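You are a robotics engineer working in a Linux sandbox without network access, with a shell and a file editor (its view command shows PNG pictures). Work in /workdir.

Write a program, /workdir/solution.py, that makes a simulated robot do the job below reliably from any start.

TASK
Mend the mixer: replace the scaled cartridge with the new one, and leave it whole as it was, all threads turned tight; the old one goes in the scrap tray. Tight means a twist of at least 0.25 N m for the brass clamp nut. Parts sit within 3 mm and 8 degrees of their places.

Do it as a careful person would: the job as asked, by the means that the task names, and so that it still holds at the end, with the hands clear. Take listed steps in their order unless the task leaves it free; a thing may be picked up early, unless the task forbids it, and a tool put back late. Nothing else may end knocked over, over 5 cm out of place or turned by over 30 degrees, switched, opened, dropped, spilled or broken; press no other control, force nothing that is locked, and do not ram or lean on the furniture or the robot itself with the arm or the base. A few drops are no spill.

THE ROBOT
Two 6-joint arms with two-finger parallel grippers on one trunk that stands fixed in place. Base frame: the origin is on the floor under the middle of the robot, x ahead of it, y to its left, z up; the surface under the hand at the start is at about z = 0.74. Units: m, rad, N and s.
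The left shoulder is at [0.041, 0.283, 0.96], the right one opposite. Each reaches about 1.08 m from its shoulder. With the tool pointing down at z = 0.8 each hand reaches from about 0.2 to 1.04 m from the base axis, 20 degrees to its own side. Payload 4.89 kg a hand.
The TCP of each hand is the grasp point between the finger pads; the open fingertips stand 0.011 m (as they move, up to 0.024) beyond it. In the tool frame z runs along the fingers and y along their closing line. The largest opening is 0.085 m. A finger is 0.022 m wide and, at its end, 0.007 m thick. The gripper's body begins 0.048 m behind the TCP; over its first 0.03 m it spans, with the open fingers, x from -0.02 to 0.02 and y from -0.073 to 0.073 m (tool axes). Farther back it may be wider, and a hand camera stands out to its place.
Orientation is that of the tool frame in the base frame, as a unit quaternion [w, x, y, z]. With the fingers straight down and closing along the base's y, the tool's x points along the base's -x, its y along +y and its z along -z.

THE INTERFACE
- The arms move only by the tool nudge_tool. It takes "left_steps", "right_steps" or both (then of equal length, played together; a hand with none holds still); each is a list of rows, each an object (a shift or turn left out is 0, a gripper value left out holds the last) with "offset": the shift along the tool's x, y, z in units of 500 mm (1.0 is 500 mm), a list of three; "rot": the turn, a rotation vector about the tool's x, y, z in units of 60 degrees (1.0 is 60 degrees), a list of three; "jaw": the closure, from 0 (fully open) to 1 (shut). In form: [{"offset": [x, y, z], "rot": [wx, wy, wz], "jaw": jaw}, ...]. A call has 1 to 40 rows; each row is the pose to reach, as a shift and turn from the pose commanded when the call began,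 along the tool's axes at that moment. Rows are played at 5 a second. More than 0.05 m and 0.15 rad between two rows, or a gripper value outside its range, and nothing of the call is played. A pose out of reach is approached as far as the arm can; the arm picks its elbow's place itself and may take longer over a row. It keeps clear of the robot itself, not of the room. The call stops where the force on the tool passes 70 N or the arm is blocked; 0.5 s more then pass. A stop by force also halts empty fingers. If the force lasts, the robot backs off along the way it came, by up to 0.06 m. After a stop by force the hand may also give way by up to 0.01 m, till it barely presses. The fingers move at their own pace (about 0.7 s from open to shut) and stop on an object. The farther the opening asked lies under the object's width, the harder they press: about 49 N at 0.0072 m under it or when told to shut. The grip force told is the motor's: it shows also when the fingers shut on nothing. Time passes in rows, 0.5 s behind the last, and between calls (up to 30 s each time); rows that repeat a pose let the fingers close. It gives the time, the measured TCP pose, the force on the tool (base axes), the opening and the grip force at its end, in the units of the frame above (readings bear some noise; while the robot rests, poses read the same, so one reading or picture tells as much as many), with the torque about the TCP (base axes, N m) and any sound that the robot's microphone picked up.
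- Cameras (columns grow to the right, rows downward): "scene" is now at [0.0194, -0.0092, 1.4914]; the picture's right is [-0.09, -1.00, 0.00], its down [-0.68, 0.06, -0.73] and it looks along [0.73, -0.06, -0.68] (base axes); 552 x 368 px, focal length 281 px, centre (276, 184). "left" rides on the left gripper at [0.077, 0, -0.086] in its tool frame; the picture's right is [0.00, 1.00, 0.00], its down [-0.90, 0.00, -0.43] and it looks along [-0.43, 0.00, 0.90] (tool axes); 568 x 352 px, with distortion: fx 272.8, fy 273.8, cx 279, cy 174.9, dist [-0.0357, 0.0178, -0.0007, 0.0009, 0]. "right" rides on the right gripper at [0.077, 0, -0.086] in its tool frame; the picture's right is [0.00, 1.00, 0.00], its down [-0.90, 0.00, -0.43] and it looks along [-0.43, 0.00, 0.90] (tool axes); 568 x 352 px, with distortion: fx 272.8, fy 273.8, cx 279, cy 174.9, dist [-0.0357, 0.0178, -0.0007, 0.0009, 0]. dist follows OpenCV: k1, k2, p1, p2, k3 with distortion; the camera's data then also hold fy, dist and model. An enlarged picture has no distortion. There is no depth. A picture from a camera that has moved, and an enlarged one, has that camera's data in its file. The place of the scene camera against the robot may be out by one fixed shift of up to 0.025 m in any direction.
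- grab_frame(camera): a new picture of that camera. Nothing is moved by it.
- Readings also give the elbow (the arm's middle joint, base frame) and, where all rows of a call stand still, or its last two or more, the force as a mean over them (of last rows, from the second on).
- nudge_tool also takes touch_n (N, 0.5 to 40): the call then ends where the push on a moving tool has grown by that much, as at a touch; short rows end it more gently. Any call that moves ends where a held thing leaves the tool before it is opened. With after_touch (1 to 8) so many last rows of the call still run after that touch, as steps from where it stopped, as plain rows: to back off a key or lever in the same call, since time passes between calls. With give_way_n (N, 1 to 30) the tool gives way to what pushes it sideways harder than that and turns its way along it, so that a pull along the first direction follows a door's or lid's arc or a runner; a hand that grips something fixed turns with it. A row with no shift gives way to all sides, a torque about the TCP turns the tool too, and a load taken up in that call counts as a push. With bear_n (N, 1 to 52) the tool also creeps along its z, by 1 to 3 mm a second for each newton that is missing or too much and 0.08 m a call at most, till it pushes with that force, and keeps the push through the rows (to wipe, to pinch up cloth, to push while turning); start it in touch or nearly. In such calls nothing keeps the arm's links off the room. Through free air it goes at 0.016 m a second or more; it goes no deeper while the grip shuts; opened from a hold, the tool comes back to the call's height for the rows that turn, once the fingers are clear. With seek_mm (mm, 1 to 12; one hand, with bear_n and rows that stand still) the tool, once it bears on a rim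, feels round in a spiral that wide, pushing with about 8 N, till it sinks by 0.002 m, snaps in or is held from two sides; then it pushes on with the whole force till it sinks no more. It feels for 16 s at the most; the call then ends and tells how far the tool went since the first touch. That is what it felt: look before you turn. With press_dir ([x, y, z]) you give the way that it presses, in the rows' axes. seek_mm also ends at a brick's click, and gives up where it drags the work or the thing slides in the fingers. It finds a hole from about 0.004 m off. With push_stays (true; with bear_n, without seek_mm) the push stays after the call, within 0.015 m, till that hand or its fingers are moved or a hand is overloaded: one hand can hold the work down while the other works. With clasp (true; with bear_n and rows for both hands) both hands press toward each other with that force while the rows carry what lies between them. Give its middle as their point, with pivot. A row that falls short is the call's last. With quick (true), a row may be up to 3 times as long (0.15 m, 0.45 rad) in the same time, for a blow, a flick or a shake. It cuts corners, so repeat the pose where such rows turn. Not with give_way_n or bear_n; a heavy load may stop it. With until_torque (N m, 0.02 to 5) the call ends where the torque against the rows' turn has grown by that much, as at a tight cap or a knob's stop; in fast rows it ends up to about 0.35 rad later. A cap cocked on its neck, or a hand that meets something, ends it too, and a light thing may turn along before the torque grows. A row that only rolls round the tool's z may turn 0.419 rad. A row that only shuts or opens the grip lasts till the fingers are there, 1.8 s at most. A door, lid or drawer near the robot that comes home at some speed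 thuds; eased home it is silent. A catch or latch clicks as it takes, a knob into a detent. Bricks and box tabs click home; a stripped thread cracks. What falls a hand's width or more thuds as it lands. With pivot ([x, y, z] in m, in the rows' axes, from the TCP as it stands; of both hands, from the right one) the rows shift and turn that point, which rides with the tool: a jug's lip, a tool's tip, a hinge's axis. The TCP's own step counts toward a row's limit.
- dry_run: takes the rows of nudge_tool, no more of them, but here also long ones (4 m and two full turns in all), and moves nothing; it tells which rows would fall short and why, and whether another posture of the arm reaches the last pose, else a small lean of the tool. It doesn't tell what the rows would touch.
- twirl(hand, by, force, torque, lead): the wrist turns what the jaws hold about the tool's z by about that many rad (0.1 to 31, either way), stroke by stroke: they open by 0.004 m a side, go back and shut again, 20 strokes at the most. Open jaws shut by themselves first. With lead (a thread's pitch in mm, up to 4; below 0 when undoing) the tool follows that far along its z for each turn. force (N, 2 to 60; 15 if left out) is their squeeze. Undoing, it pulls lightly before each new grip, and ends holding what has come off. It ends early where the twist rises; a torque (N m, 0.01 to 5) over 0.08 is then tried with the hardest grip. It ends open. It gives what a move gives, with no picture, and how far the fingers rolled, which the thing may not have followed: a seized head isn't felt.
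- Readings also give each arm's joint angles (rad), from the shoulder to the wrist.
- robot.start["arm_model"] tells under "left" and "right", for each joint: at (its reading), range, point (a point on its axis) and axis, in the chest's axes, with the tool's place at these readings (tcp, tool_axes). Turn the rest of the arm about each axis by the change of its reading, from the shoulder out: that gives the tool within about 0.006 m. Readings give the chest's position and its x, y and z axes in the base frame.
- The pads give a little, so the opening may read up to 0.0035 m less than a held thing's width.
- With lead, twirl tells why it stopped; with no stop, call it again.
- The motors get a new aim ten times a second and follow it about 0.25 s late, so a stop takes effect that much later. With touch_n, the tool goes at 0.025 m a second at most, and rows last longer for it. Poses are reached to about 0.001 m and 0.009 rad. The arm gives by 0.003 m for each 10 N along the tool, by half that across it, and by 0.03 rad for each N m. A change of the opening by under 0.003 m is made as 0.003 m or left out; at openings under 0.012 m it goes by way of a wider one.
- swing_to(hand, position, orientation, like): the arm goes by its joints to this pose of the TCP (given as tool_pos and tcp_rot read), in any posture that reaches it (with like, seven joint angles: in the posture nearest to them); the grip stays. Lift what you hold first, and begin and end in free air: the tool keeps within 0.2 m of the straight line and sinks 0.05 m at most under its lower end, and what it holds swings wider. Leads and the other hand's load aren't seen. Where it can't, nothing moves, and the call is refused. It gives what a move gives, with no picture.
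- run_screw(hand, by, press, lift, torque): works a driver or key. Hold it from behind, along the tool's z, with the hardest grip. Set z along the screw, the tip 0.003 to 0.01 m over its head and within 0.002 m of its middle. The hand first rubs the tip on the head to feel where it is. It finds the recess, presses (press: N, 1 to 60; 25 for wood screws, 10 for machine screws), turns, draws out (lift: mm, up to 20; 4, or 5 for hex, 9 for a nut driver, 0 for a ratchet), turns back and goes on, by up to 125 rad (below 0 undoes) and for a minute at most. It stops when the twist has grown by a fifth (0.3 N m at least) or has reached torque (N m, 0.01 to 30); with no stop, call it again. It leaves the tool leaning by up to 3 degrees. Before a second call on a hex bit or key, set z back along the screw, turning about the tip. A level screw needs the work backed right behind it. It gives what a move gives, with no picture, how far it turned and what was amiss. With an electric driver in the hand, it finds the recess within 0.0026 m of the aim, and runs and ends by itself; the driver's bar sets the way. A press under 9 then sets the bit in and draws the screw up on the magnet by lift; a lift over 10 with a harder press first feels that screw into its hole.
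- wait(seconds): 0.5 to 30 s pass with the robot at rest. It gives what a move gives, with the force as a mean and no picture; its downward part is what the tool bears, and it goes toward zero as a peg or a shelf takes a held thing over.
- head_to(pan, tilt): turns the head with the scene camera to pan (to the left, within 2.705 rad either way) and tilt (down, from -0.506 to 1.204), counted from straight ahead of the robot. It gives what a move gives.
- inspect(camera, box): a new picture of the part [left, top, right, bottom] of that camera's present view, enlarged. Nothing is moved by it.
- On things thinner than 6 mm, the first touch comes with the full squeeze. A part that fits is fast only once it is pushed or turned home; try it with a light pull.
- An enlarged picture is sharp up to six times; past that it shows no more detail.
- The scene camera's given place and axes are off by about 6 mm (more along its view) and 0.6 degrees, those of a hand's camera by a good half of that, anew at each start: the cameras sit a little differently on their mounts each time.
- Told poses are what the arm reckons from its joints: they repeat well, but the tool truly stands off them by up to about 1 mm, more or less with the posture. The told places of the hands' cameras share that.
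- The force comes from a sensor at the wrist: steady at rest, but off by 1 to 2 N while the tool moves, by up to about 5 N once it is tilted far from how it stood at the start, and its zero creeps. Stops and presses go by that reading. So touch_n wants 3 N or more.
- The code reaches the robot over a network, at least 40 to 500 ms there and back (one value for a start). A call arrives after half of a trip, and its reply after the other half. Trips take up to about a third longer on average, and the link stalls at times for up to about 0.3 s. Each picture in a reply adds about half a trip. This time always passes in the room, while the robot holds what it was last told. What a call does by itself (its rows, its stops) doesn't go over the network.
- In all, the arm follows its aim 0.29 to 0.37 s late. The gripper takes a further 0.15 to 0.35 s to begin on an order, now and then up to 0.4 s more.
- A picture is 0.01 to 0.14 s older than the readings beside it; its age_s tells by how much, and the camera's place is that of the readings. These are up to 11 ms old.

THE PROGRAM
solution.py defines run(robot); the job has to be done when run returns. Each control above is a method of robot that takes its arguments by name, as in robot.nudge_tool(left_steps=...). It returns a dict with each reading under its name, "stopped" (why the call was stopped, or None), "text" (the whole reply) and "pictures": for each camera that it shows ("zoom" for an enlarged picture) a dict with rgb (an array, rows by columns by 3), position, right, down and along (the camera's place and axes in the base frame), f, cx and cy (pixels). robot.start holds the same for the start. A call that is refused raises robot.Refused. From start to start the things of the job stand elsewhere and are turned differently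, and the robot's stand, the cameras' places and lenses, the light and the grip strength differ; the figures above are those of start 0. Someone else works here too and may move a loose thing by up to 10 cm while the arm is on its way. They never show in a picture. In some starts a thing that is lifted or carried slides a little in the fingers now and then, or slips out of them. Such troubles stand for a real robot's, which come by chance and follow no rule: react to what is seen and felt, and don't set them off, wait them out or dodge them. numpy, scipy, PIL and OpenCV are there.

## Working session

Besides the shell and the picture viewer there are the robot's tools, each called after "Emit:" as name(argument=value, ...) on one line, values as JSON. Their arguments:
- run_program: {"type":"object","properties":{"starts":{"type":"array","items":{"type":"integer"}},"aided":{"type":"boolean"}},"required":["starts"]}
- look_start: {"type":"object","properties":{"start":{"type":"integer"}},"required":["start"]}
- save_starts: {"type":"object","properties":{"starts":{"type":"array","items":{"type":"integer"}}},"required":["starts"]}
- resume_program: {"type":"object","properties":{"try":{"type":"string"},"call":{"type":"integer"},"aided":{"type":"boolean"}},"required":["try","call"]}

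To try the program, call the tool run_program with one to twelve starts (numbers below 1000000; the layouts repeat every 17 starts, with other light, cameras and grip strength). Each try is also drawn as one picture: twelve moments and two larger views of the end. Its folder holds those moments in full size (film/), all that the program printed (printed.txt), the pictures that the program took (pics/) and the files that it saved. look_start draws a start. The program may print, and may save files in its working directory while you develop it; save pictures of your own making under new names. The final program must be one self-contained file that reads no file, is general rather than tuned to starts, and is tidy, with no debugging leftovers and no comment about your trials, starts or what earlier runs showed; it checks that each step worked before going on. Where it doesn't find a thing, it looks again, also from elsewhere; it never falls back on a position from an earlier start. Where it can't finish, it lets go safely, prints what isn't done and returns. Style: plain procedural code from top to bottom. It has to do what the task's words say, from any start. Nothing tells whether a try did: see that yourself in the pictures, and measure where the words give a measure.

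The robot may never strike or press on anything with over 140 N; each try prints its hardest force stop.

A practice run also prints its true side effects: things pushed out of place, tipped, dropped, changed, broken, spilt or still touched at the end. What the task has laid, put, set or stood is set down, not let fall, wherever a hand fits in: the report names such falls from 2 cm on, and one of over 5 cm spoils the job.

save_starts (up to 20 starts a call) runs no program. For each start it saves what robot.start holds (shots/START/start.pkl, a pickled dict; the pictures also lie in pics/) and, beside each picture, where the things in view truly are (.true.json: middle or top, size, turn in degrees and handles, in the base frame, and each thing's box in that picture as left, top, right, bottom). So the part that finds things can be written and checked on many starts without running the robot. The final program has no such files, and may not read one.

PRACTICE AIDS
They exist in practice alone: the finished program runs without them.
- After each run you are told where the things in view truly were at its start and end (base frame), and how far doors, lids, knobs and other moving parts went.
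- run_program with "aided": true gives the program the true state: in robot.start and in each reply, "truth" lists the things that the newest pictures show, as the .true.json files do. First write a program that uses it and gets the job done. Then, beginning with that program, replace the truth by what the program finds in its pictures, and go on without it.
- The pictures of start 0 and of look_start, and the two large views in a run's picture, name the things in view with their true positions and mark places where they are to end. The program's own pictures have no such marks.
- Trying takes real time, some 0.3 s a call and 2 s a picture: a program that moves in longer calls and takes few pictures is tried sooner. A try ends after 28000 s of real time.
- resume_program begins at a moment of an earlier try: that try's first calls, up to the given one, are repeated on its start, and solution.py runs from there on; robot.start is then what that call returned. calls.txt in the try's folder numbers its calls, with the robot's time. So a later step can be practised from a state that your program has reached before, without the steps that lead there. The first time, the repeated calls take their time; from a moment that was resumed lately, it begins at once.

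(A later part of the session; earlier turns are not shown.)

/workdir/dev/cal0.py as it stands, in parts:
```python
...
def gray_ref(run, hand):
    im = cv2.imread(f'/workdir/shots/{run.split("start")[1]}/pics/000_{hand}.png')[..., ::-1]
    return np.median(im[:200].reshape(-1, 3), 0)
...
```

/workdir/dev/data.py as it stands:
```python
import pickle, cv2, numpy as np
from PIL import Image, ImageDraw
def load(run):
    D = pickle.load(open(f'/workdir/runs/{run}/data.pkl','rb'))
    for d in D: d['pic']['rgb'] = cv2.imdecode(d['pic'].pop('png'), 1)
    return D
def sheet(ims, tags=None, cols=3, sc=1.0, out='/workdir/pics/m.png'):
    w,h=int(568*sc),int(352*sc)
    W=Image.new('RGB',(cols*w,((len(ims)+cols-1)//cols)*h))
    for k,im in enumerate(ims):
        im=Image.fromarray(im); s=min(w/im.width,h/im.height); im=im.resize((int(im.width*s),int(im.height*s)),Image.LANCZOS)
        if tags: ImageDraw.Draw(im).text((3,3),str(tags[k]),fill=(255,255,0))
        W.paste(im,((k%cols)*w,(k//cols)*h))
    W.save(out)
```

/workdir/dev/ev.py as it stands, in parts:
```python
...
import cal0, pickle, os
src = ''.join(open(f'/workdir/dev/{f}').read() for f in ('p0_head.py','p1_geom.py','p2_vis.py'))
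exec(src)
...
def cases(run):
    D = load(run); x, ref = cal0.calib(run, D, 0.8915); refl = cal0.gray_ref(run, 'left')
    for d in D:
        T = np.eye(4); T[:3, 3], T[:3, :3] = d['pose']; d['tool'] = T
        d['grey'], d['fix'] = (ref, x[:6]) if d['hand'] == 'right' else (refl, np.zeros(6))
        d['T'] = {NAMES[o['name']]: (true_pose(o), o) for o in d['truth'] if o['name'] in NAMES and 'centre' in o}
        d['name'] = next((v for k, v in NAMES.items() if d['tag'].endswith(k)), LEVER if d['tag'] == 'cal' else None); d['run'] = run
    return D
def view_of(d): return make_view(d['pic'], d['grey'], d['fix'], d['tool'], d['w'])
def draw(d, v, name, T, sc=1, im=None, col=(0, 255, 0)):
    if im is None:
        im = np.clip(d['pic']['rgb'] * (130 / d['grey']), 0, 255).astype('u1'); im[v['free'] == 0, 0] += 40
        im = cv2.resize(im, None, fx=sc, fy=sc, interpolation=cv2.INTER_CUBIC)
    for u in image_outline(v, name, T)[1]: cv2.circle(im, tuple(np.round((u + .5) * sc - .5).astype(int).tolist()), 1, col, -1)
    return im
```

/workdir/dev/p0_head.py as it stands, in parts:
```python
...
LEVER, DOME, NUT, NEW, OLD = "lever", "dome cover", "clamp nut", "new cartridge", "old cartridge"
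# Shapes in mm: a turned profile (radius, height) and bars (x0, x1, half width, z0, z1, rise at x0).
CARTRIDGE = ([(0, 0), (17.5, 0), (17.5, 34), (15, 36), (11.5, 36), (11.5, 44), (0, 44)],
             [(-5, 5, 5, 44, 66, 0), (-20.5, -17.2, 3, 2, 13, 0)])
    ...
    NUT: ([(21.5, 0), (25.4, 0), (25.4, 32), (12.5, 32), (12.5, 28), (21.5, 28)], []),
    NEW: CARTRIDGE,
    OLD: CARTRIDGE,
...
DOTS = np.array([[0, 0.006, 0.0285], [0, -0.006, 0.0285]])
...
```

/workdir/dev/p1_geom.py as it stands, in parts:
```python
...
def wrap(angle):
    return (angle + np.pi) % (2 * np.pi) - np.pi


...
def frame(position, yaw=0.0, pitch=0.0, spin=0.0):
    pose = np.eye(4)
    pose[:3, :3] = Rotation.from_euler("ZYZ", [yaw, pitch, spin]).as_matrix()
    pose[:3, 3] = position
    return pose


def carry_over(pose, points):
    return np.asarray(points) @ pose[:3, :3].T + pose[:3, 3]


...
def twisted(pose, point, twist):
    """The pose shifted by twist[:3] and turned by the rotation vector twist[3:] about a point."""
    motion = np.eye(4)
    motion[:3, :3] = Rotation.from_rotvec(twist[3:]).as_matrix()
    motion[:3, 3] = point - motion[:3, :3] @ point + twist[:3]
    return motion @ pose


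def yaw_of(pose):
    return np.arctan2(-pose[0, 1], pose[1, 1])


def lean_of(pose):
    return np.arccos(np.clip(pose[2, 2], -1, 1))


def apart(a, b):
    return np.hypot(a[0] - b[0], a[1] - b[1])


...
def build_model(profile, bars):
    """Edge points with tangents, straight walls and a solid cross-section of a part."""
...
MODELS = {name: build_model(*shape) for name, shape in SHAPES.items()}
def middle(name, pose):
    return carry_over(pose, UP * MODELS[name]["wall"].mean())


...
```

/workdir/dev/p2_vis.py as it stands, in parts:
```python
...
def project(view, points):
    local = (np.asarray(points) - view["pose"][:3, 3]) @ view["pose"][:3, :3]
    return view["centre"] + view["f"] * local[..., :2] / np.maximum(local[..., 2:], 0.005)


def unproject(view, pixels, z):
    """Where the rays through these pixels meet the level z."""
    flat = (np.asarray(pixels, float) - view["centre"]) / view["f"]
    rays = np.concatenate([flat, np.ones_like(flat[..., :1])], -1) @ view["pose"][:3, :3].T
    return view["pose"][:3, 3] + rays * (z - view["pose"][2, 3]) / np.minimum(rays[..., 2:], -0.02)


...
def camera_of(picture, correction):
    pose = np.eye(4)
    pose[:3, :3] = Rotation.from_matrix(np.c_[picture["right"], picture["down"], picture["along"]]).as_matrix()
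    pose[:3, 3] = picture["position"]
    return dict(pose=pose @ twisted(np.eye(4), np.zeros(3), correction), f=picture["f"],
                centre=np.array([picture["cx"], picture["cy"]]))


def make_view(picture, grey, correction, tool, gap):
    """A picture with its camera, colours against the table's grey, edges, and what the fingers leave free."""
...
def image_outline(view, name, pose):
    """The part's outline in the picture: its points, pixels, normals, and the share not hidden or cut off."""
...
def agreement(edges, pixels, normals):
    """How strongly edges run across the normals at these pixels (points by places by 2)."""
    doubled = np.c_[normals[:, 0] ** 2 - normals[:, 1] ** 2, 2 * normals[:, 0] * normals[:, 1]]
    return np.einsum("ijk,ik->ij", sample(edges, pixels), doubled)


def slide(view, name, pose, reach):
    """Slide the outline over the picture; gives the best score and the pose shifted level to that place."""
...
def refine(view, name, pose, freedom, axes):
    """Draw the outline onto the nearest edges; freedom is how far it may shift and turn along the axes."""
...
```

View /workdir/pics/m.png

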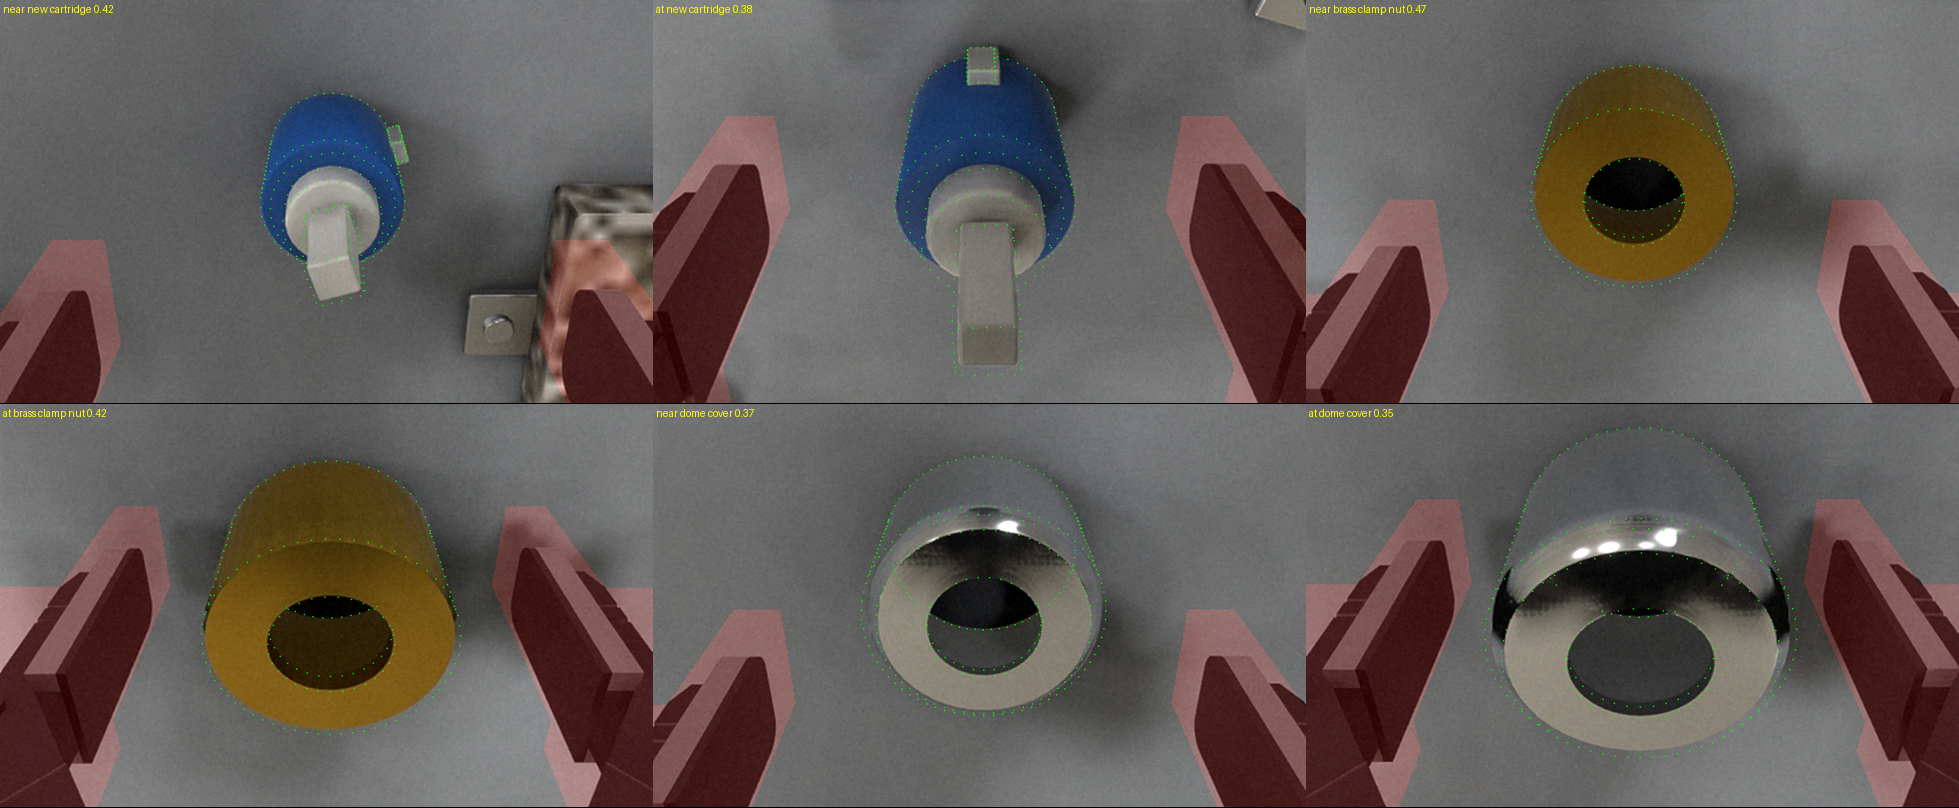

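```bash
cd /workdir/dev; cat > tune.py <<'E'
import ev
from ev import *
def sharp(v, name, T):
    _, px, n, sh = image_outline(v, name, T)
    st = np.arange(-3, 3.1, 0.5)
    p = np.maximum(agreement(v['edges'], px[:, None] + n[:, None] * st[:, None], n), 0)
    return (p[:, 6] / (p.max(1) + 2 * v['floor'])).mean()
SPEC = {
 NEW: (lambda q: ([(0,0),(q[0],0),(q[0],q[1]),(q[2],q[3]),(q[4],q[3]),(q[4],q[5]),(0,q[5])],[(-q[6],q[6],q[6],q[5],q[7],0),(-q[8],-17.2,q[9],q[10],q[11],0)]), [17.5,34,15.5,36,11.5,44,4.6,66,20.5,3,2,13]),
 NUT: (lambda q: ([(q[0],0),(q[1],0),(q[1],q[2]),(q[3],q[2]),(q[3],q[4]),(q[0],q[4])],[]), [21.5,25,32,12.5,28]),
 DOME: (lambda q: ([(q[0],0),(q[1],0),(q[1],q[2]),(q[3],q[4]),(q[5],q[4]),(q[5],q[6]),(q[0],q[2]-1)],[]), [27,29,37,24.5,42,13.5,39.5]),
 LEVER: (lambda q: ([(0,0),(q[0],0),(q[0],q[1]),(q[2],q[3]),(0,q[3])],[(-88,-q[4],q[5],q[6],q[7],q[8])]), [23,24,18,28.5,22,9,17,25,12]),
}
name = {'new': NEW, 'nut': NUT, 'dome': DOME, 'lever': LEVER}[sys.argv[1]]
C = []
for run in cal0.RUNS:
    for d in cases(run):
        if d['name'] == name and d['tag'].split()[0] in ('near', 'at', 'parked', 'orbit', 'cal', 'nearwide') and name in d['T'] and d['T'][name][1]['tilt'] < 1:
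            if d['tag'].startswith('nearwide') and name != LEVER: continue
            v = view_of(d); C.append([d, {k: v[k] for k in ('pose','f','centre','edges','floor','free')}, d['T'][name][0]])
C = C[::max(1, len(C) // 30)]
mk, q = SPEC[name]; q = np.array(q, float)
for sweep in range(4):
    ev.MODELS[name] = build_model(*mk(q)); sc = []
    for c in C:
        s, c[2] = refine(c[1], name, c[0]['T'][name][0], np.array([.001, .001, .0003, 1e-5, 1e-5, .02]), np.eye(3)); sc.append([s, *(c[2] - c[0]['T'][name][0])[:3, 3] * 1e3])
    print(len(C), np.mean(sc, 0), np.std(sc, 0), q.round(2).tolist(), flush=True)
    for k in range(len(q)):
        ds = np.linspace(-1, 1, 9) * (2.0 if sweep == 0 else 1.0 if sweep == 1 else 0.4); r = []
        for dq in ds:
            p = q.copy(); p[k] += dq; ev.MODELS[name] = build_model(*mk(p)); r.append(np.mean([sharp(c[1], name, c[2]) for c in C]))
        q[k] += ds[np.argmax(r)]
print(name, q.round(2).tolist())
E
export OMP_NUM_THREADS=1; (python tune.py new > /tmp/a1; python tune.py nut > /tmp/a2) & (python tune.py dome > /tmp/a3; python tune.py lever > /tmp/a4); wait; cat /tmp/a[1-4]
```

```text
51 [ 0.48  0.18 -0.13 -0.07] [0.05 0.52 0.48 0.05] [17.5, 34.0, 15.5, 36.0, 11.5, 44.0, 4.6, 66.0, 20.5, 3.0, 2.0, 13.0]
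51 [ 0.58  0.23 -0.08 -0.07] [0.05 0.51 0.52 0.06] [17.5, 33.0, 17.0, 35.0, 11.5, 43.5, 4.6, 65.5, 20.5, 3.0, 2.0, 14.0]
51 [ 0.64  0.19 -0.1  -0.08] [0.06 0.49 0.5  0.08] [17.5, 33.25, 17.0, 34.75, 11.25, 42.5, 4.35, 65.5, 20.75, 3.0, 2.5, 14.25]
51 [ 0.67  0.19 -0.11 -0.03] [0.05 0.49 0.48 0.12] [17.4, 33.25, 16.9, 34.55, 11.15, 42.1, 4.35, 65.4, 20.85, 3.1, 2.9, 14.35]
new cartridge [17.4, 33.25, 16.9, 34.45, 11.15, 42.0, 4.35, 65.4, 20.85, 3.2, 3.0, 14.35]
28 [ 0.57  0.49 -0.19 -0.06] [0.07 0.45 0.51 0.08] [21.5, 25.0, 32.0, 12.5, 28.0]
28 [ 0.65  0.14 -0.13 -0.03] [0.05 0.41 0.49 0.14] [22.0, 24.5, 32.0, 12.5, 27.5]
28 [ 0.69  0.14 -0.13  0.01] [0.05 0.42 0.49 0.16] [22.0, 24.5, 32.0, 12.25, 28.25]
28 [ 0.69  0.1  -0.13  0.  ] [0.05 0.43 0.49 0.15] [22.1, 24.5, 32.1, 12.25, 28.15]
clamp nut [22.1, 24.5, 32.1, 12.25, 28.25]
26 [ 0.45 -0.37  0.11 -0.14] [0.07 0.41 0.48 0.12] [27.0, 29.0, 37.0, 24.5, 42.0, 13.5, 39.5]
26 [ 0.52 -0.55  0.19  0.02] [0.05 0.35 0.49 0.14] [27.0, 28.5, 36.0, 24.5, 42.0, 13.5, 39.0]
26 [ 0.52 -0.52  0.18  0.01] [0.05 0.35 0.49 0.14] [26.75, 28.5, 36.0, 24.5, 42.0, 13.5, 39.25]
26 [ 0.54 -0.44  0.18 -0.  ] [0.05 0.33 0.48 0.15] [26.85, 28.5, 36.0, 24.6, 41.9, 13.4, 39.35]
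dome cover [26.75, 28.6, 35.9, 24.6, 41.9, 13.3, 39.45]
38 [ 0.51 -0.4  -0.15 -0.11] [0.09 0.48 0.45 0.1 ] [23.0, 24.0, 18.0, 28.5, 22.0, 9.0, 17.0, 25.0, 12.0]
38 [ 0.56 -0.4  -0.15 -0.11] [0.09 0.47 0.44 0.1 ] [23.0, 24.0, 18.0, 28.5, 20.0, 8.0, 17.0, 25.5, 11.0]
38 [ 0.58 -0.32 -0.13 -0.11] [0.09 0.47 0.44 0.11] [23.0, 23.75, 18.0, 28.5, 20.0, 8.0, 17.25, 25.25, 11.25]
38 [ 0.6  -0.33 -0.12 -0.04] [0.07 0.48 0.45 0.12] [22.9, 23.65, 18.0, 28.4, 20.0, 8.0, 17.45, 25.25, 11.15]
lever [22.9, 23.65, 18.0, 28.4, 19.9, 8.0, 17.55, 25.15, 11.35]
```

```bash
cd /workdir/dev; python - <<'E'
s=open('p0_head.py').read()
a=s.index('CARTRIDGE = ('); b=s.index('    NEW: CARTRIDGE')
s=s[:a]+'''CARTRIDGE = ([(0, 0), (17.4, 0), (17.4, 33.8), (11.2, 34.5), (11.2, 42), (0, 42)],
             [(-4.4, 4.4, 4.4, 42, 65.5, 0), (-20.8, -17.2, 3.1, 3, 14.3, 0)])
SHAPES = {
    LEVER: ([(0, 0), (23, 0), (23, 23.7), (18, 28.5), (0, 28.5)], [(-88, -20, 8, 17.5, 25.2, 11.3)]),
    DOME: ([(26.8, 0), (28.5, 0), (28.5, 36), (24.5, 42), (13.4, 42), (13.4, 39.4), (26.8, 35)], []),
    NUT: ([(22, 0), (24.5, 0), (24.5, 32), (12.3, 32), (12.3, 28.2), (22, 28.2)], []),
'''+s[b:]
open('p0_head.py','w').write(s)
E
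cat > t_hand.py <<'E'
from ev import *
import time
GRIP = {LEVER: 0.0235, DOME: 0.027, NUT: 0.023, NEW: 0.043, OLD: 0.044}
ims=[];tags=[]
for run in cal0.RUNS:
  for d in cases(run):
    name=d['name']
    if d['tag'].split()[0] in ('held','carried','lifted','over') and name in d['T'] and d['hand']=='right':
        v=view_of(d); tool=d['tool']; t0=time.time()
        nom=tool@frame([0,0,GRIP[name]],0,np.pi)
        H=[twisted(nom,tool[:3,3],np.r_[0,0,0,tool[:3,1]*t])@frame([0,0,0],s) for t in (0,-.15,.15) for s in ((0,-.15,.15) if name in (NEW,LEVER) else (0,))]
        sl=sorted((slide(v,name,h,0.006) for h in H),key=lambda x:-x[0])[:3]
        s,T=max((refine(v,name,p,np.array([.003,.001,.003,.01,.08,.1]),tool[:3,:3]) for _,p in sl),key=lambda x:x[0])
        Tt,o=d['T'][name]; rel=np.linalg.inv(nom)@T
        print(run[4:],d['tag'][:16].ljust(16),'%.2f'%s,'rel',rel[:3,3]*1e3,'lean %.1f true %.1f'%(np.degrees(lean_of(T)),o['tilt']),'err',(middle(name,T)-middle(name,Tt))*1e3,'yaw err %.1f'%np.degrees(wrap(yaw_of(T)-yaw_of(Tt))) if name in (NEW,LEVER) else '','%.2fs'%(time.time()-t0))
E
python t_hand.py > /tmp/o; sort -k3,3 -k2,2 -s /tmp/o | cut -c1-150
```

```text
start1 carried brass cl 0.75 rel [0.11 0.23 0.98] lean 0.9 true 0.0 err [-0.06  0.36  0.48]  0.04s
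start7 carried brass cl 0.78 rel [ 0.7  -0.23 -1.36] lean 1.0 true 0.0 err [ 0.73 -0.23 -1.66]  0.03s
start3 carried brass cl 0.75 rel [ 0.11 -0.36  0.14] lean 0.8 true 0.0 err [ 0.01 -0.5  -0.36]  0.04s
start4 carried brass cl 0.71 rel [-0.51  0.14 -0.11] lean 0.7 true 0.0 err [0.11 0.51 1.08]  0.04s
start5 carried brass cl 0.77 rel [ 0.72  0.03 -0.02] lean 1.3 true 1.0 err [-0.18 -0.81  0.57]  0.03s
start8 carried brass cl 0.67 rel [-0.14 -0.1  -0.41] lean 1.2 true 0.0 err [ 0.3  -0.02  0.18]  0.04s
start9 carried brass cl 0.73 rel [-0.09 -0.16 -0.32] lean 0.8 true 0.0 err [0.13 0.53 0.58]  0.03s
start10 carried brass cl 0.69 rel [-0.25  0.35 -1.01] lean 1.0 true 1.0 err [0.11 0.01 0.69]  0.03s
start11 carried brass cl 0.71 rel [-1.31  0.24  0.3 ] lean 0.7 true 0.0 err [0.62 0.34 1.1 ]  0.03s
start12 carried brass cl 0.75 rel [-1.61 -0.27  1.12] lean 0.8 true 0.0 err [-1.79  0.2   2.22]  0.03s
start1 held brass clamp 0.82 rel [-1.09  0.09  0.36] lean 0.8 true 0.0 err [-0.38  0.35  0.35]  0.03s
start7 held brass clamp 0.81 rel [ 1.26 -0.15 -1.35] lean 0.8 true 0.0 err [ 1.18  0.3  -1.75]  0.04s
start3 held brass clamp 0.77 rel [ 0.24  0.12 -0.41] lean 0.8 true 0.0 err [-0.14  0.31 -0.11]  0.03s
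start4 held brass clamp 0.76 rel [0.79 0.03 0.33] lean 0.8 true 0.0 err [ 0.11 -0.26  0.53]  0.04s
start5 held brass clamp 0.85 rel [ 0.41  0.5  -0.61] lean 0.8 true 0.0 err [ 0.27 -0.35 -0.11]  0.04s
start8 held brass clamp 0.70 rel [ 0.56  0.21 -0.72] lean 0.8 true 0.0 err [ 0.57  0.52 -0.43]  0.03s
start9 held brass clamp 0.79 rel [0.94 0.21 0.09] lean 0.5 true 0.0 err [ 0.45  0.14 -0.21]  0.04s
start11 held brass clamp 0.80 rel [-0.11  0.23  0.36] lean 0.7 true 0.0 err [0.48 0.22 0.76]  0.04s
start12 held brass clamp 0.81 rel [-1.71  0.23  1.27] lean 0.7 true 0.0 err [-1.58  0.12  1.57]  0.03s
start1 lifted brass cla 0.76 rel [-1.41  0.15  0.53] lean 0.9 true 0.0 err [-0.07  0.48  0.42]  0.04s
start7 lifted brass cla 0.79 rel [ 0.6   0.29 -1.04] lean 1.0 true 0.0 err [ 0.73  0.64 -1.25]  0.04s
start3 lifted brass cla 0.74 rel [ 0.25  0.51 -0.34] lean 1.0 true 0.0 err [-0.43 -0.13 -0.54]  0.04s
start4 lifted brass cla 0.74 rel [ 0.52 -0.41  0.35] lean 0.9 true 0.0 err [-0.11  0.09  0.74]  0.04s
start5 lifted brass cla 0.79 rel [ 0.42  0.34 -0.11] lean 0.8 true 0.0 err [-0.07 -0.53  0.49]  0.03s
start8 lifted brass cla 0.67 rel [ 0.51  0.12 -0.77] lean 0.8 true 0.0 err [ 0.14  0.65 -0.07]  0.04s
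start9 lifted brass cla 0.74 rel [0.13 0.07 0.32] lean 1.0 true 0.0 err [-0.34 -0.03  0.42]  0.05s
start11 lifted brass cla 0.74 rel [0.17 0.21 0.47] lean 0.8 true 0.0 err [0.47 0.21 1.77]  0.03s
start12 lifted brass cla 0.76 rel [-1.95 -0.31  0.97] lean 0.8 true 0.0 err [-1.41 -0.14  1.96]  0.03s
start1 over brass clamp 0.70 rel [-1.37 -0.03  0.71] lean 1.3 true 0.0 err [ 0.33 -0.09  1.4 ]  0.04s
start7 over brass clamp 0.73 rel [ 0.85  0.08 -0.65] lean 0.9 true 0.0 err [-0.93  0.36 -1.05]  0.04s
start3 over brass clamp 0.70 rel [ 0.06 -0.   -0.2 ] lean 1.3 true 0.0 err [-0.24 -0.43  0.9 ]  0.04s
start4 over brass clamp 0.72 rel [-0.31  0.34 -1.56] lean 1.2 true 0.0 err [ 0.61 -0.38  1.84]  0.04s
start5 over brass clamp 0.77 rel [-0.65 -0.1   0.13] lean 1.6 true 1.0 err [ 0.24 -1.13  1.22]  0.03s
start8 over brass clamp 0.63 rel [ 0.56 -0.02 -0.49] lean 1.0 true 0.0 err [-0.49  0.77 -0.2 ]  0.03s
start9 over brass clamp 0.65 rel [-0.42 -0.34  0.4 ] lean 1.1 true 0.0 err [0.6  0.28 0.7 ]  0.04s
start11 over brass clamp 0.70 rel [-0.99  0.17  0.97] lean 1.0 true 0.0 err [ 0.85 -0.22  1.06]  0.03s
start1 carried dome cov 0.58 rel [ 0.15 -0.08  0.51] lean 0.5 true 0.0 err [-0.65  0.48  0.5 ]  0.04s
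start7 carried dome cov 0.57 rel [ 0.68  0.26 -1.  ] lean 1.3 true 1.0 err [ 0.08  0.34 -0.99]  0.04s
start3 carried dome cov 0.55 rel [-0.8   0.17 -1.37] lean 0.5 true 0.0 err [-0.64 -0.05 -0.07]  0.04s
start4 carried dome cov 0.55 rel [-0.39  0.26 -0.46] lean 0.4 true 0.0 err [-0.75  0.48  0.75]  0.04s
start5 carried dome cov 0.57 rel [-0.3  -0.14 -0.89] lean 0.5 true 0.0 err [ 0.19 -0.45  0.21]  0.04s
start8 carried dome cov 0.45 rel [-0.01  0.88 -1.18] lean 0.5 true 1.0 err [-0.19  0.37 -0.19]  0.04s
start9 carried dome cov 0.55 rel [-0.57 -0.41 -1.36] lean 1.0 true 1.0 err [-0.52 -0.18  0.14]  0.04s
start10 carried dome cov 0.22 rel [3.04 0.15 0.3 ] lean 10.3 true 29.0 err [-6.26 -0.74 28.72]  0.04s
start11 carried dome cov 0.58 rel [0.39 0.2  0.05] lean 0.7 true 0.0 err [0.03 0.31 0.95]  0.04s
start12 carried dome cov 0.58 rel [-0.29  0.38  1.44] lean 1.4 true 1.0 err [-1.64  0.32  1.44]  0.04s
start1 held dome cover  0.61 rel [-1.4   0.19  0.54] lean 0.4 true 0.0 err [-0.72  0.17  0.22]  0.05s
start7 held dome cover  0.61 rel [ 0.96  0.05 -2.06] lean 0.6 true 0.0 err [ 0.69  0.51 -1.86]  0.04s
start3 held dome cover  0.57 rel [ 0.24  0.11 -0.6 ] lean 0.4 true 0.0 err [ 0.13  0.42 -0.4 ]  0.04s
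start4 held dome cover  0.53 rel [-0.83  0.34 -0.63] lean 0.4 true 0.0 err [-0.63  0.32  0.27]  0.04s
start5 held dome cover  0.57 rel [ 0.51  0.24 -0.66] lean 0.5 true 0.0 err [-0.03 -0.27 -0.46]  0.04s
start8 held dome cover  0.45 rel [-0.78  0.37 -0.12] lean 0.4 true 0.0 err [-0.59  0.78 -0.22]  0.04s
start9 held dome cover  0.53 rel [-0.76  0.01 -0.38] lean 0.5 true 0.0 err [-0.69  0.33 -0.18]  0.04s
start11 held dome cover  0.57 rel [-0.07  0.29  0.99] lean 0.5 true 0.0 err [-0.21 -0.2   0.59]  0.04s
start1 lifted dome cove 0.59 rel [-1.42  0.31  0.7 ] lean 0.4 true 0.0 err [-0.27  0.41  0.6 ]  0.04s
start7 lifted dome cove 0.57 rel [ 0.68  0.14 -1.99] lean 0.7 true 0.0 err [ 0.47 -0.22 -1.69]  0.04s
start4 lifted dome cove 0.55 rel [-0.58  0.14 -0.83] lean 0.7 true 1.0 err [-0.47  0.03  0.16]  0.04s
start8 lifted dome cove 0.45 rel [-0.59  0.55 -0.65] lean 0.4 true 1.0 err [-0.    0.05 -0.25]  0.04s
start9 lifted dome cove 0.57 rel [-0.77 -0.46 -0.62] lean 0.7 true 0.0 err [-0.97 -0.33  0.18]  0.04s
start11 lifted dome cove 0.56 rel [0.15 0.53 1.03] lean 0.6 true 0.0 err [-0.1   0.01  0.83]  0.04s
start1 over dome cover  0.53 rel [-1.49  0.32 -0.35] lean 0.6 true 1.0 err [-0.43  0.36  0.05]  0.05s
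start7 over dome cover  0.52 rel [ 0.97 -0.22 -2.01] lean 0.8 true 1.0 err [ 0.14 -0.35 -1.41]  0.04s
start4 over dome cover  0.49 rel [-0.82  0.01 -1.13] lean 0.3 true 0.0 err [-0.36  0.91  0.58]  0.05s
start8 over dome cover  0.48 rel [-0.7   0.38 -0.84] lean 0.6 true 1.0 err [-0.46  0.13 -0.64]  0.04s
start9 over dome cover  0.49 rel [-0.45 -0.42 -1.57] lean 0.2 true 0.0 err [-0.56 -0.37 -0.46]  0.04s
start11 over dome cover  0.51 rel [-0.48  0.05  0.91] lean 0.5 true 1.0 err [-0.71  0.21  0.31]  0.04s
start1 held new cartrid 0.62 rel [ 0.69 -0.09 -0.09] lean 0.3 true 0.0 err [-0.4  -0.03 -0.29] yaw err 0.8 0.06s
start7 held new cartrid 0.55 rel [ 1.4   0.11 -2.18] lean 0.9 true 0.0 err [-1.57  0.53 -1.88] yaw err 1.1 0.06s
start3 held new cartrid 0.60 rel [ 1.18  0.22 -1.66] lean 0.3 true 0.0 err [ 0.61 -0.87 -0.95] yaw err -0.7 0.06s
start4 held new cartrid 0.60 rel [ 2.6  -0.02 -0.31] lean 0.3 true 0.0 err [ 0.26  0.4  -0.23] yaw err -0.8 0.09s
start5 held new cartrid 0.61 rel [ 1.01 -0.03 -0.67] lean 0.9 true 0.0 err [-0.21 -0.44 -0.57] yaw err 1.3 0.06s
start8 held new cartrid 0.52 rel [ 0.95 -0.4  -1.32] lean 2.0 true 0.0 err [-0.31 -1.38 -1.33] yaw err -1.9 0.06s
start9 held new cartrid 0.63 rel [ 0.14 -0.12 -0.86] lean 0.3 true 0.0 err [-0.65  0.78 -1.06] yaw err 1.1 0.05s
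start10 held new cartrid 0.62 rel [ 0.07 -0.25 -1.15] lean 0.1 true 0.0 err [ 0.63  0.74 -0.65] yaw err -1.4 0.06s
start11 held new cartrid 0.60 rel [ 1.7  -0.06 -0.62] lean 0.1 true 0.0 err [1.44 0.27 0.27] yaw err -0.7 0.06s
start12 held new cartrid 0.67 rel [-0.27 -0.24 -0.26] lean 0.0 true 0.0 err [-0.35 -0.46  0.84] yaw err -1.7 0.06s
start1 lifted new cartr 0.66 rel [ 0.66 -0.32 -0.14] lean 0.2 true 0.0 err [-0.55 -0.12 -0.24] yaw err 0.5 0.05s
start7 lifted new cartr 0.67 rel [ 1.66  0.11 -2.61] lean 0.3 true 0.0 err [-1.82 -0.05 -1.81] yaw err 1.1 0.05s
start3 lifted new cartr 0.61 rel [ 1.19 -0.31 -1.38] lean 0.3 true 0.0 err [ 0.63 -1.48 -0.88] yaw err 1.8 0.06s
start4 lifted new cartr 0.65 rel [ 2.53  0.15 -0.31] lean 0.3 true 0.0 err [ 1.01  0.81 -0.53] yaw err 1.5 0.05s
start5 lifted new cartr 0.69 rel [ 1.6  -0.11 -0.85] lean 0.3 true 0.0 err [-1.04 -0.44 -0.56] yaw err 0.6 0.06s
start8 lifted new cartr 0.57 rel [ 1.22  0.13 -1.3 ] lean 1.1 true 0.0 err [-0.15 -1.55 -1.5 ] yaw err -2.4 0.05s
start9 lifted new cartr 0.63 rel [ 0.36 -0.24 -0.76] lean 0.3 true 0.0 err [-0.32  0.9  -1.16] yaw err 1.1 0.05s
start10 lifted new cartr 0.60 rel [ 0.79 -0.26 -2.12] lean 0.9 true 0.0 err [ 0.68  1.93 -1.23] yaw err -2.0 0.06s
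start11 lifted new cartr 0.68 rel [ 2.01  0.27 -0.69] lean 0.3 true 0.0 err [ 0.9  -0.19  0.3 ] yaw err -0.6 0.06s
start12 lifted new cartr 0.66 rel [-0.08 -0.35 -0.16] lean 0.1 true 0.0 err [0.1  0.41 1.04] yaw err -1.9 0.05s
start1 over new cartrid 0.61 rel [0.39 0.01 0.05] lean 0.6 true 0.0 err [ 0.26  0.27 -0.65] yaw err 2.2 0.06s
start7 over new cartrid 0.60 rel [ 0.96 -0.01 -2.84] lean 0.3 true 0.0 err [ 2.04 -0.24 -2.24] yaw err 1.3 0.05s
start3 over new cartrid 0.60 rel [ 1.2  -0.12 -1.55] lean 0.6 true 0.0 err [ 0.96 -0.05 -1.14] yaw err 1.2 0.06s
start4 over new cartrid 0.59 rel [ 2.63 -0.1  -0.78] lean 0.3 true 0.0 err [ 1.53  0.17 -0.08] yaw err -1.5 0.06s
start5 over new cartrid 0.66 rel [ 0.92 -0.16 -0.67] lean 0.6 true 1.0 err [ 1.53 -0.91  0.13] yaw err 0.8 0.06s
start8 over new cartrid 0.53 rel [ 1.29  0.12 -1.37] lean 0.3 true 1.0 err [ 0.92  0.63 -0.86] yaw err -1.7 0.06s
start9 over new cartrid 0.58 rel [ 0.58 -0.41 -1.27] lean 0.5 true 0.0 err [ 1.02  0.21 -1.17] yaw err 1.7 0.06s
start11 over new cartrid 0.58 rel [1.19 0.25 0.01] lean 1.1 true 0.0 err [0.81 0.88 0.71] yaw err -2.0 0.06s
start12 over new cartrid 0.63 rel [-0.62 -0.08 -0.12] lean 0.5 true 0.0 err [-0.23  0.23  0.88] yaw err -1.2 0.06s
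start1 carried tap leve 0.64 rel [ 1.43  0.22 -0.93] lean 0.3 true 0.0 err [ 1.67 -0.04 -0.73] yaw err -0.2 0.05s
start7 carried tap leve 0.62 rel [ 2.25  0.29 -3.57] lean 0.2 true 0.0 err [ 2.37  0.54 -2.58] yaw err -0.2 0.05s
start3 carried tap leve 0.54 rel [ 1.28  0.07 -2.34] lean 0.3 true 0.0 err [ 1.24 -0.29 -1.44] yaw err -1.1 0.05s
start4 carried tap leve 0.54 rel [ 0.85 -0.05 -1.48] lean 1.0 true 0.0 err [ 1.15  0.67 -0.69] yaw err 0.9 0.05s
start5 carried tap leve 0.64 rel [ 2.67 -0.11 -1.94] lean 0.3 true 0.0 err [ 2.11 -0.99 -1.34] yaw err 0.2 0.04s
start8 carried tap leve 0.46 rel [ 2.23  0.31 -2.53] lean 0.5 true 1.0 err [ 1.93  0.11 -2.35] yaw err 0.5 0.04s
start9 carried tap leve 0.53 rel [ 0.95  0.17 -1.84] lean 1.1 true 1.0 err [ 0.82 -0.26 -0.65] yaw err 0.6 0.05s
start10 carried tap leve 0.55 rel [ 1.47  0.13 -1.94] lean 0.5 true 0.0 err [ 1.46 -0.52 -1.25] yaw err 0.3 0.04s
start11 carried tap leve 0.55 rel [ 1.05  0.26 -0.72] lean 0.2 true 0.0 err [ 0.92 -0.01 -0.52] yaw err -0.2 0.04s
start12 carried tap leve 0.59 rel [ 0.68 -0.46 -0.58] lean 0.1 true 0.0 err [ 0.35 -0.54  0.22] yaw err -0.3 0.05s
start1 held tap lever   0.64 rel [ 3.63  0.06 -2.42] lean 1.6 true 0.0 err [ 2.3  -0.11 -2.23] yaw err 0.3 0.05s
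start7 held tap lever   0.55 rel [-2.87 -0.37  0.47] lean 2.4 true 0.0 err [-2.56 -0.65  0.85] yaw err 0.9 0.04s
start7 held tap lever   0.60 rel [ 1.16  0.24 -3.11] lean 0.8 true 0.0 err [ 1.42  0.47 -2.41] yaw err -1.1 0.04s
start3 held tap lever   0.52 rel [-1.17 -0.43 -0.84] lean 2.3 true 0.0 err [-1.37 -0.43 -0.25] yaw err 0.7 0.05s
start4 held tap lever   0.54 rel [ 0.98  0.03 -1.35] lean 0.1 true 0.0 err [ 0.42  0.16 -0.85] yaw err 1.2 0.05s
start4 held tap lever   0.56 rel [ 1.32 -0.02 -1.32] lean 0.4 true 0.0 err [ 1.19 -0.04 -1.11] yaw err 0.2 0.05s
start5 held tap lever   0.58 rel [ 1.74 -0.09 -1.62] lean 0.3 true 0.0 err [ 0.98 -1.41 -1.42] yaw err -0.1 0.04s
start8 held tap lever   0.59 rel [ 2.28  0.16 -2.09] lean 0.7 true 0.0 err [ 1.67  0.32 -2.47] yaw err 0.6 0.04s
start8 held tap lever   0.55 rel [ 0.78  0.12 -3.13] lean 0.0 true 0.0 err [ 1.4   0.48 -1.83] yaw err -0.7 0.04s
start9 held tap lever   0.52 rel [-0.02 -0.97 -0.76] lean 0.6 true 0.0 err [-0.32 -1.   -0.37] yaw err 0.3 0.05s
start9 held tap lever   0.62 rel [ 1.3  -0.15 -1.23] lean 0.2 true 0.0 err [ 0.82  0.09 -1.53] yaw err 0.3 0.04s
start10 held tap lever   0.52 rel [-1.37 -0.09  0.32] lean 2.2 true 0.0 err [-1.66 -0.43  0.51] yaw err 1.1 0.04s
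start11 held tap lever   0.60 rel [ 2.34  0.53 -0.97] lean 0.6 true 0.0 err [ 1.5   0.59 -0.98] yaw err -0.6 0.04s
start11 held tap lever   0.63 rel [ 1.92  0.21 -0.92] lean 0.3 true 0.0 err [ 1.39 -0.56 -0.32] yaw err 0.7 0.05s
start12 held tap lever   0.56 rel [-0.5   0.42  0.03] lean 0.9 true 0.0 err [-1.11  0.29  0.03] yaw err -0.6 0.05s
start7 lifted tap lever 0.62 rel [ 2.39  0.07 -4.06] lean 0.1 true 0.0 err [ 2.61  0.36 -3.36] yaw err -0.7 0.05s
start4 lifted tap lever 0.54 rel [ 1.45  0.03 -0.9 ] lean 0.3 true 1.0 err [ 1.65 -0.62 -0.09] yaw err -0.2 0.05s
start8 lifted tap lever 0.46 rel [ 0.87  0.18 -2.8 ] lean 0.1 true 0.0 err [ 1.01  0.75 -2.1 ] yaw err 1.2 0.05s
start9 lifted tap lever 0.52 rel [ 1.06 -0.02 -1.44] lean 0.2 true 0.0 err [ 0.79 -0.08 -1.14] yaw err -1.0 0.04s
start11 lifted tap lever 0.59 rel [ 2.17 -0.02 -0.97] lean 0.4 true 1.0 err [0.95 0.31 0.42] yaw err 0.8 0.05s
start7 over tap lever   0.54 rel [ 1.53 -0.03 -3.47] lean 0.2 true 1.0 err [ 1.27  0.12 -1.57] yaw err 1.0 0.05s
start4 over tap lever   0.51 rel [ 1.85  0.35 -1.42] lean 0.5 true 1.0 err [ 1.64  0.54 -1.03] yaw err -0.2 0.04s
start8 over tap lever   0.40 rel [-0.19  0.71 -1.9 ] lean 0.9 true 0.0 err [ 0.71  0.71 -0.29] yaw err -0.6 0.05s
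start9 over tap lever   0.53 rel [ 1.39 -0.02 -0.98] lean 0.4 true 0.0 err [ 1.34 -0.34 -1.08] yaw err -0.9 0.05s
start11 over tap lever   0.57 rel [ 2.4   0.06 -0.9 ] lean 0.7 true 1.0 err [1.7  0.8  0.52] yaw err 1.3 0.04s
```

```bash
cd /workdir/dev; cat >> p2_vis.py <<'E'

def fit(view, name, guesses, reach, freedom, axes=np.eye(3), tries=3):
    """The best score and pose of a part, starting from several guesses."""
    ranked = sorted((slide(view, name, guess, reach) for guess in guesses), key=lambda found: -found[0])
    return max((refine(view, name, pose, freedom, axes) for _, pose in ranked[:tries]), key=lambda found: found[0])


def blobs(mask, least):
    """The patches of a mask that have at least this many pixels, each as an array of its pixels."""
    count, labels, stats, _ = cv2.connectedComponentsWithStats(mask.astype(np.uint8))
    return [np.argwhere(labels == k)[:, ::-1] for k in range(1, count) if stats[k, 4] >= least]


def find_dots(view, z):
    """Pixels of each red and blue pair that has the size of the lever's two dots, if it lies at height z."""
    spots = []
    for channel in (view["red"], view["blue"]):
        spots.append([])
        for blob in blobs(channel > 0.3, 5):
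            strength = channel[blob[:, 1], blob[:, 0]]
            weight = np.clip(strength / strength.max() * 4 - 1.5, 0, 1)
            place = weight @ blob / weight.sum()
            corner, *sides = unproject(view, place + [[0, 0], [1, 0], [0, 1]], z)
            area = weight.sum() * np.linalg.norm(np.cross(*(sides - corner)))
            if 8e-6 < area < 6e-5:
                spots[-1].append((place, corner))
    return [np.array([red, blue]) for red, p in spots[0] for blue, q in spots[1] if 0.0085 < apart(p, q) < 0.016]

E
cat > t_cal.py <<'E'
from ev import *
def calib2(run, D, use, halfs=0.00001, zs=0.001):
    ref = cal0.gray_ref(run, 'right'); C = [d for d in D if d['tag'] == 'cal'] + [d for d in D if d['tag'] == 'held tap lever'][:use]
    obs = [find_dots(make_view(d['pic'], ref, np.zeros(6), d['tool'], d['w']), 0.8915) for d in C]
    assert all(len(o) == 1 for o in obs), [len(o) for o in obs]
    M = C[0]['T'][DOME][0][:3, 3].copy(); M[2] = 0.863
    def res(x):
        r = [x[:3] / 0.003, x[3:6] / 0.006, [(x[8] - 0.863) / zs, (x[10] - 1) * 0.006 / halfs]]
        P = carry_over(frame(x[6:9], x[9]), DOTS * [1, x[10], 1])
        for d, o in zip(C, obs):
            v = camera_of(d['pic'], x[:6]); e = (project(v, P) - o[0]) / v['f'] * np.linalg.norm(v['pose'][:3, 3] - P[0])
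            r += [e.mean(0) / (0.0005 if d['tool'][2, 2] > -0.99 else 0.00015), (e[0] - e[1]) / 0.00002]
        return np.concatenate(r)
    s = least_squares(res, np.r_[np.zeros(6), M, 0, 1], x_scale=0.001)
    print(run[4:].ljust(8), 'cam', s.x[:3] * 1e3, np.degrees(s.x[3:6]), 'M', (s.x[6:9] - M) * 1e3, 'yaw %.2f half %.3f cost %.1f' % (np.degrees(s.x[9]), s.x[10] * 6, s.cost))
    return s.x
if __name__ == '__main__':
  DD = {run: cases(run) for run in cal0.RUNS}
  for kw in (dict(use=1, halfs=1e-3), dict(use=1)):
    E = {}
    for run, D in DD.items():
        x = calib2(run, D, **kw)
        for d in D:
            name = d['name']
            if d['tag'].split()[0] in ('held', 'carried', 'lifted', 'over') and name in d['T'] and d['hand'] == 'right' and d['T'][name][1]['tilt'] < 3:
                d['fix'] = x[:6]; Tt = d['T'][name][0]; tool = d['tool']
                s, T = fit(view_of(d), name, [Tt], 0.005, np.array([.003, .001, .003, .01, .08, .1]), tool[:3, :3])
                E.setdefault(name, []).append([*(middle(name, T) - middle(name, Tt)) @ tool[:3, :3] * 1e3, np.degrees((tool[:3, :3].T @ T[:3, 2])[0]), np.degrees(wrap(yaw_of(T) - yaw_of(Tt)))])
    for k, e in E.items(): print(k, np.mean(e, 0), np.std(e, 0))
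E
python t_cal.py
python - <<'E'
from ev import *
ims=[];tags=[]
for run in ('016_start8','016_start12','015_start1'):
  for d in cases(run):
    if d['tag'] in ('held new cartridge','over new cartridge'):
        v=view_of(d); T=d['T'][NEW][0]; s,T2=fit(v,NEW,[T],.005,np.array([.003,.001,.003,.01,.08,.1]),d['tool'][:3,:3])
        ims.append(draw(d,v,NEW,T2,3)[:,500:1200]); tags.append(run+d['tag']+' %.1f %.1f'%(np.degrees(yaw_of(T)),np.degrees(yaw_of(T2))))
cv2.imwrite('/workdir/pics/m.png',cv2.resize(np.hstack(ims)[:,:,::-1],None,fx=.47,fy=.47,interpolation=cv2.INTER_AREA)); print(tags)
E
```

```text
start1   cam [-1.44  1.92  4.89] [0.67 0.31 0.01] M [ 0.16 -0.32  0.12] yaw -0.24 half 6.015 cost 19.1
start7   cam [-0.49  1.59 -4.7 ] [ 0.43 -0.25 -0.06] M [-0.19 -0.   -0.82] yaw -0.01 half 5.977 cost 6.9
start3   cam [-0.66  1.02  0.29] [0.1  0.03 0.03] M [ 0.09 -0.08 -0.63] yaw 0.07 half 6.012 cost 2.6
start4   cam [0.72 2.85 5.93] [-0.06 -0.06 -0.07] M [ 0.13 -0.02 -0.27] yaw -0.10 half 5.988 cost 4.7
start5   cam [-1.73 -6.5   1.17] [ 0.02  0.21 -0.05] M [ 0.48 -1.22 -0.18] yaw -0.08 half 5.995 cost 7.1
start8   cam [ 4.06  0.28 -0.71] [ 0.2   0.27 -0.24] M [-0.23  0.4  -1.08] yaw -0.09 half 6.008 cost 12.2
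start9   cam [-1.42  4.46  0.93] [ 0.39 -0.33  0.09] M [ 0.01 -0.16 -0.18] yaw -0.07 half 5.997 cost 8.1
start10  cam [1.89 5.91 2.59] [0.93 0.26 0.14] M [ 0.32 -0.3  -0.86] yaw -0.17 half 6.016 cost 16.7
start11  cam [2.34 3.86 3.44] [0.59 0.26 0.15] M [ 0.77  0.18 -0.24] yaw 0.08 half 6.034 cost 13.2
start12  cam [2.82 1.29 8.58] [ 0.55  0.16 -0.03] M [-0.16 -0.24  0.08] yaw -0.04 half 6.012 cost 8.7
lever [-0.84 -0.05  1.12 -0.47  0.04] [1.   0.5  0.78 0.72 0.75]
dome cover [ 0.56  0.1  -0.01  0.2   0.03] [0.37 0.35 0.51 0.37 0.15]
clamp nut [ 0.2   0.03 -0.42 -1.08  0.01] [0.44 0.39 0.67 0.25 0.17]
new cartridge [-0.71  0.11  0.63 -0.6  -0.24] [0.5  0.48 0.58 0.59 1.39]
start1   cam [-1.44  1.93  5.22] [ 0.68  0.31 -0.  ] M [ 0.15 -0.32 -0.01] yaw -0.22 half 6.004 cost 19.4
start7   cam [-0.49  1.56 -5.26] [ 0.42 -0.25 -0.04] M [-0.18  0.   -0.64] yaw -0.04 half 5.995 cost 7.6
start3   cam [-0.66  1.03  0.59] [0.11 0.03 0.03] M [ 0.09 -0.08 -0.75] yaw 0.08 half 6.003 cost 2.8
start4   cam [0.73 2.84 5.66] [-0.07 -0.06 -0.06] M [ 0.13 -0.01 -0.17] yaw -0.12 half 5.997 cost 4.8
start5   cam [-1.73 -6.5   1.07] [ 0.01  0.21 -0.05] M [ 0.49 -1.22 -0.15] yaw -0.09 half 5.999 cost 7.2
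start8   cam [ 4.06  0.28 -0.5 ] [ 0.21  0.27 -0.25] M [-0.24  0.4  -1.16] yaw -0.09 half 6.002 cost 12.3
start9   cam [-1.42  4.46  0.86] [ 0.39 -0.33  0.1 ] M [ 0.01 -0.16 -0.16] yaw -0.08 half 5.999 cost 8.1
start10  cam [1.89 5.91 2.96] [0.94 0.26 0.13] M [ 0.32 -0.3  -1.  ] yaw -0.16 half 6.004 cost 17.0
start11  cam [2.33 3.86 4.26] [0.62 0.26 0.14] M [ 0.75  0.17 -0.58] yaw 0.10 half 6.009 cost 14.7
start12  cam [2.81 1.29 8.84] [ 0.56  0.16 -0.04] M [-0.16 -0.24 -0.02] yaw -0.02 half 6.003 cost 8.8
lever [-0.82 -0.05  1.14 -0.49  0.2 ] [1.19 0.49 0.77 0.82 0.69]
dome cover [0.53 0.1  0.07 0.2  0.02] [0.4  0.35 0.42 0.37 0.14]
clamp nut [ 0.16  0.03 -0.32 -1.09  0.01] [0.46 0.39 0.59 0.25 0.18]
new cartridge [-0.74  0.11  0.74 -0.56 -0.23] [0.5  0.48 0.5  0.61 1.38]
['016_start8held new cartridge -106.0 -107.6', '016_start8over new cartridge -1.0 -2.5', '016_start12held new cartridge 74.0 72.5', '016_start12over new cartridge -0.0 -1.0', '015_start1held new cartridge 166.0 166.8', '015_start1over new cartridge -7.0 -4.8']
```

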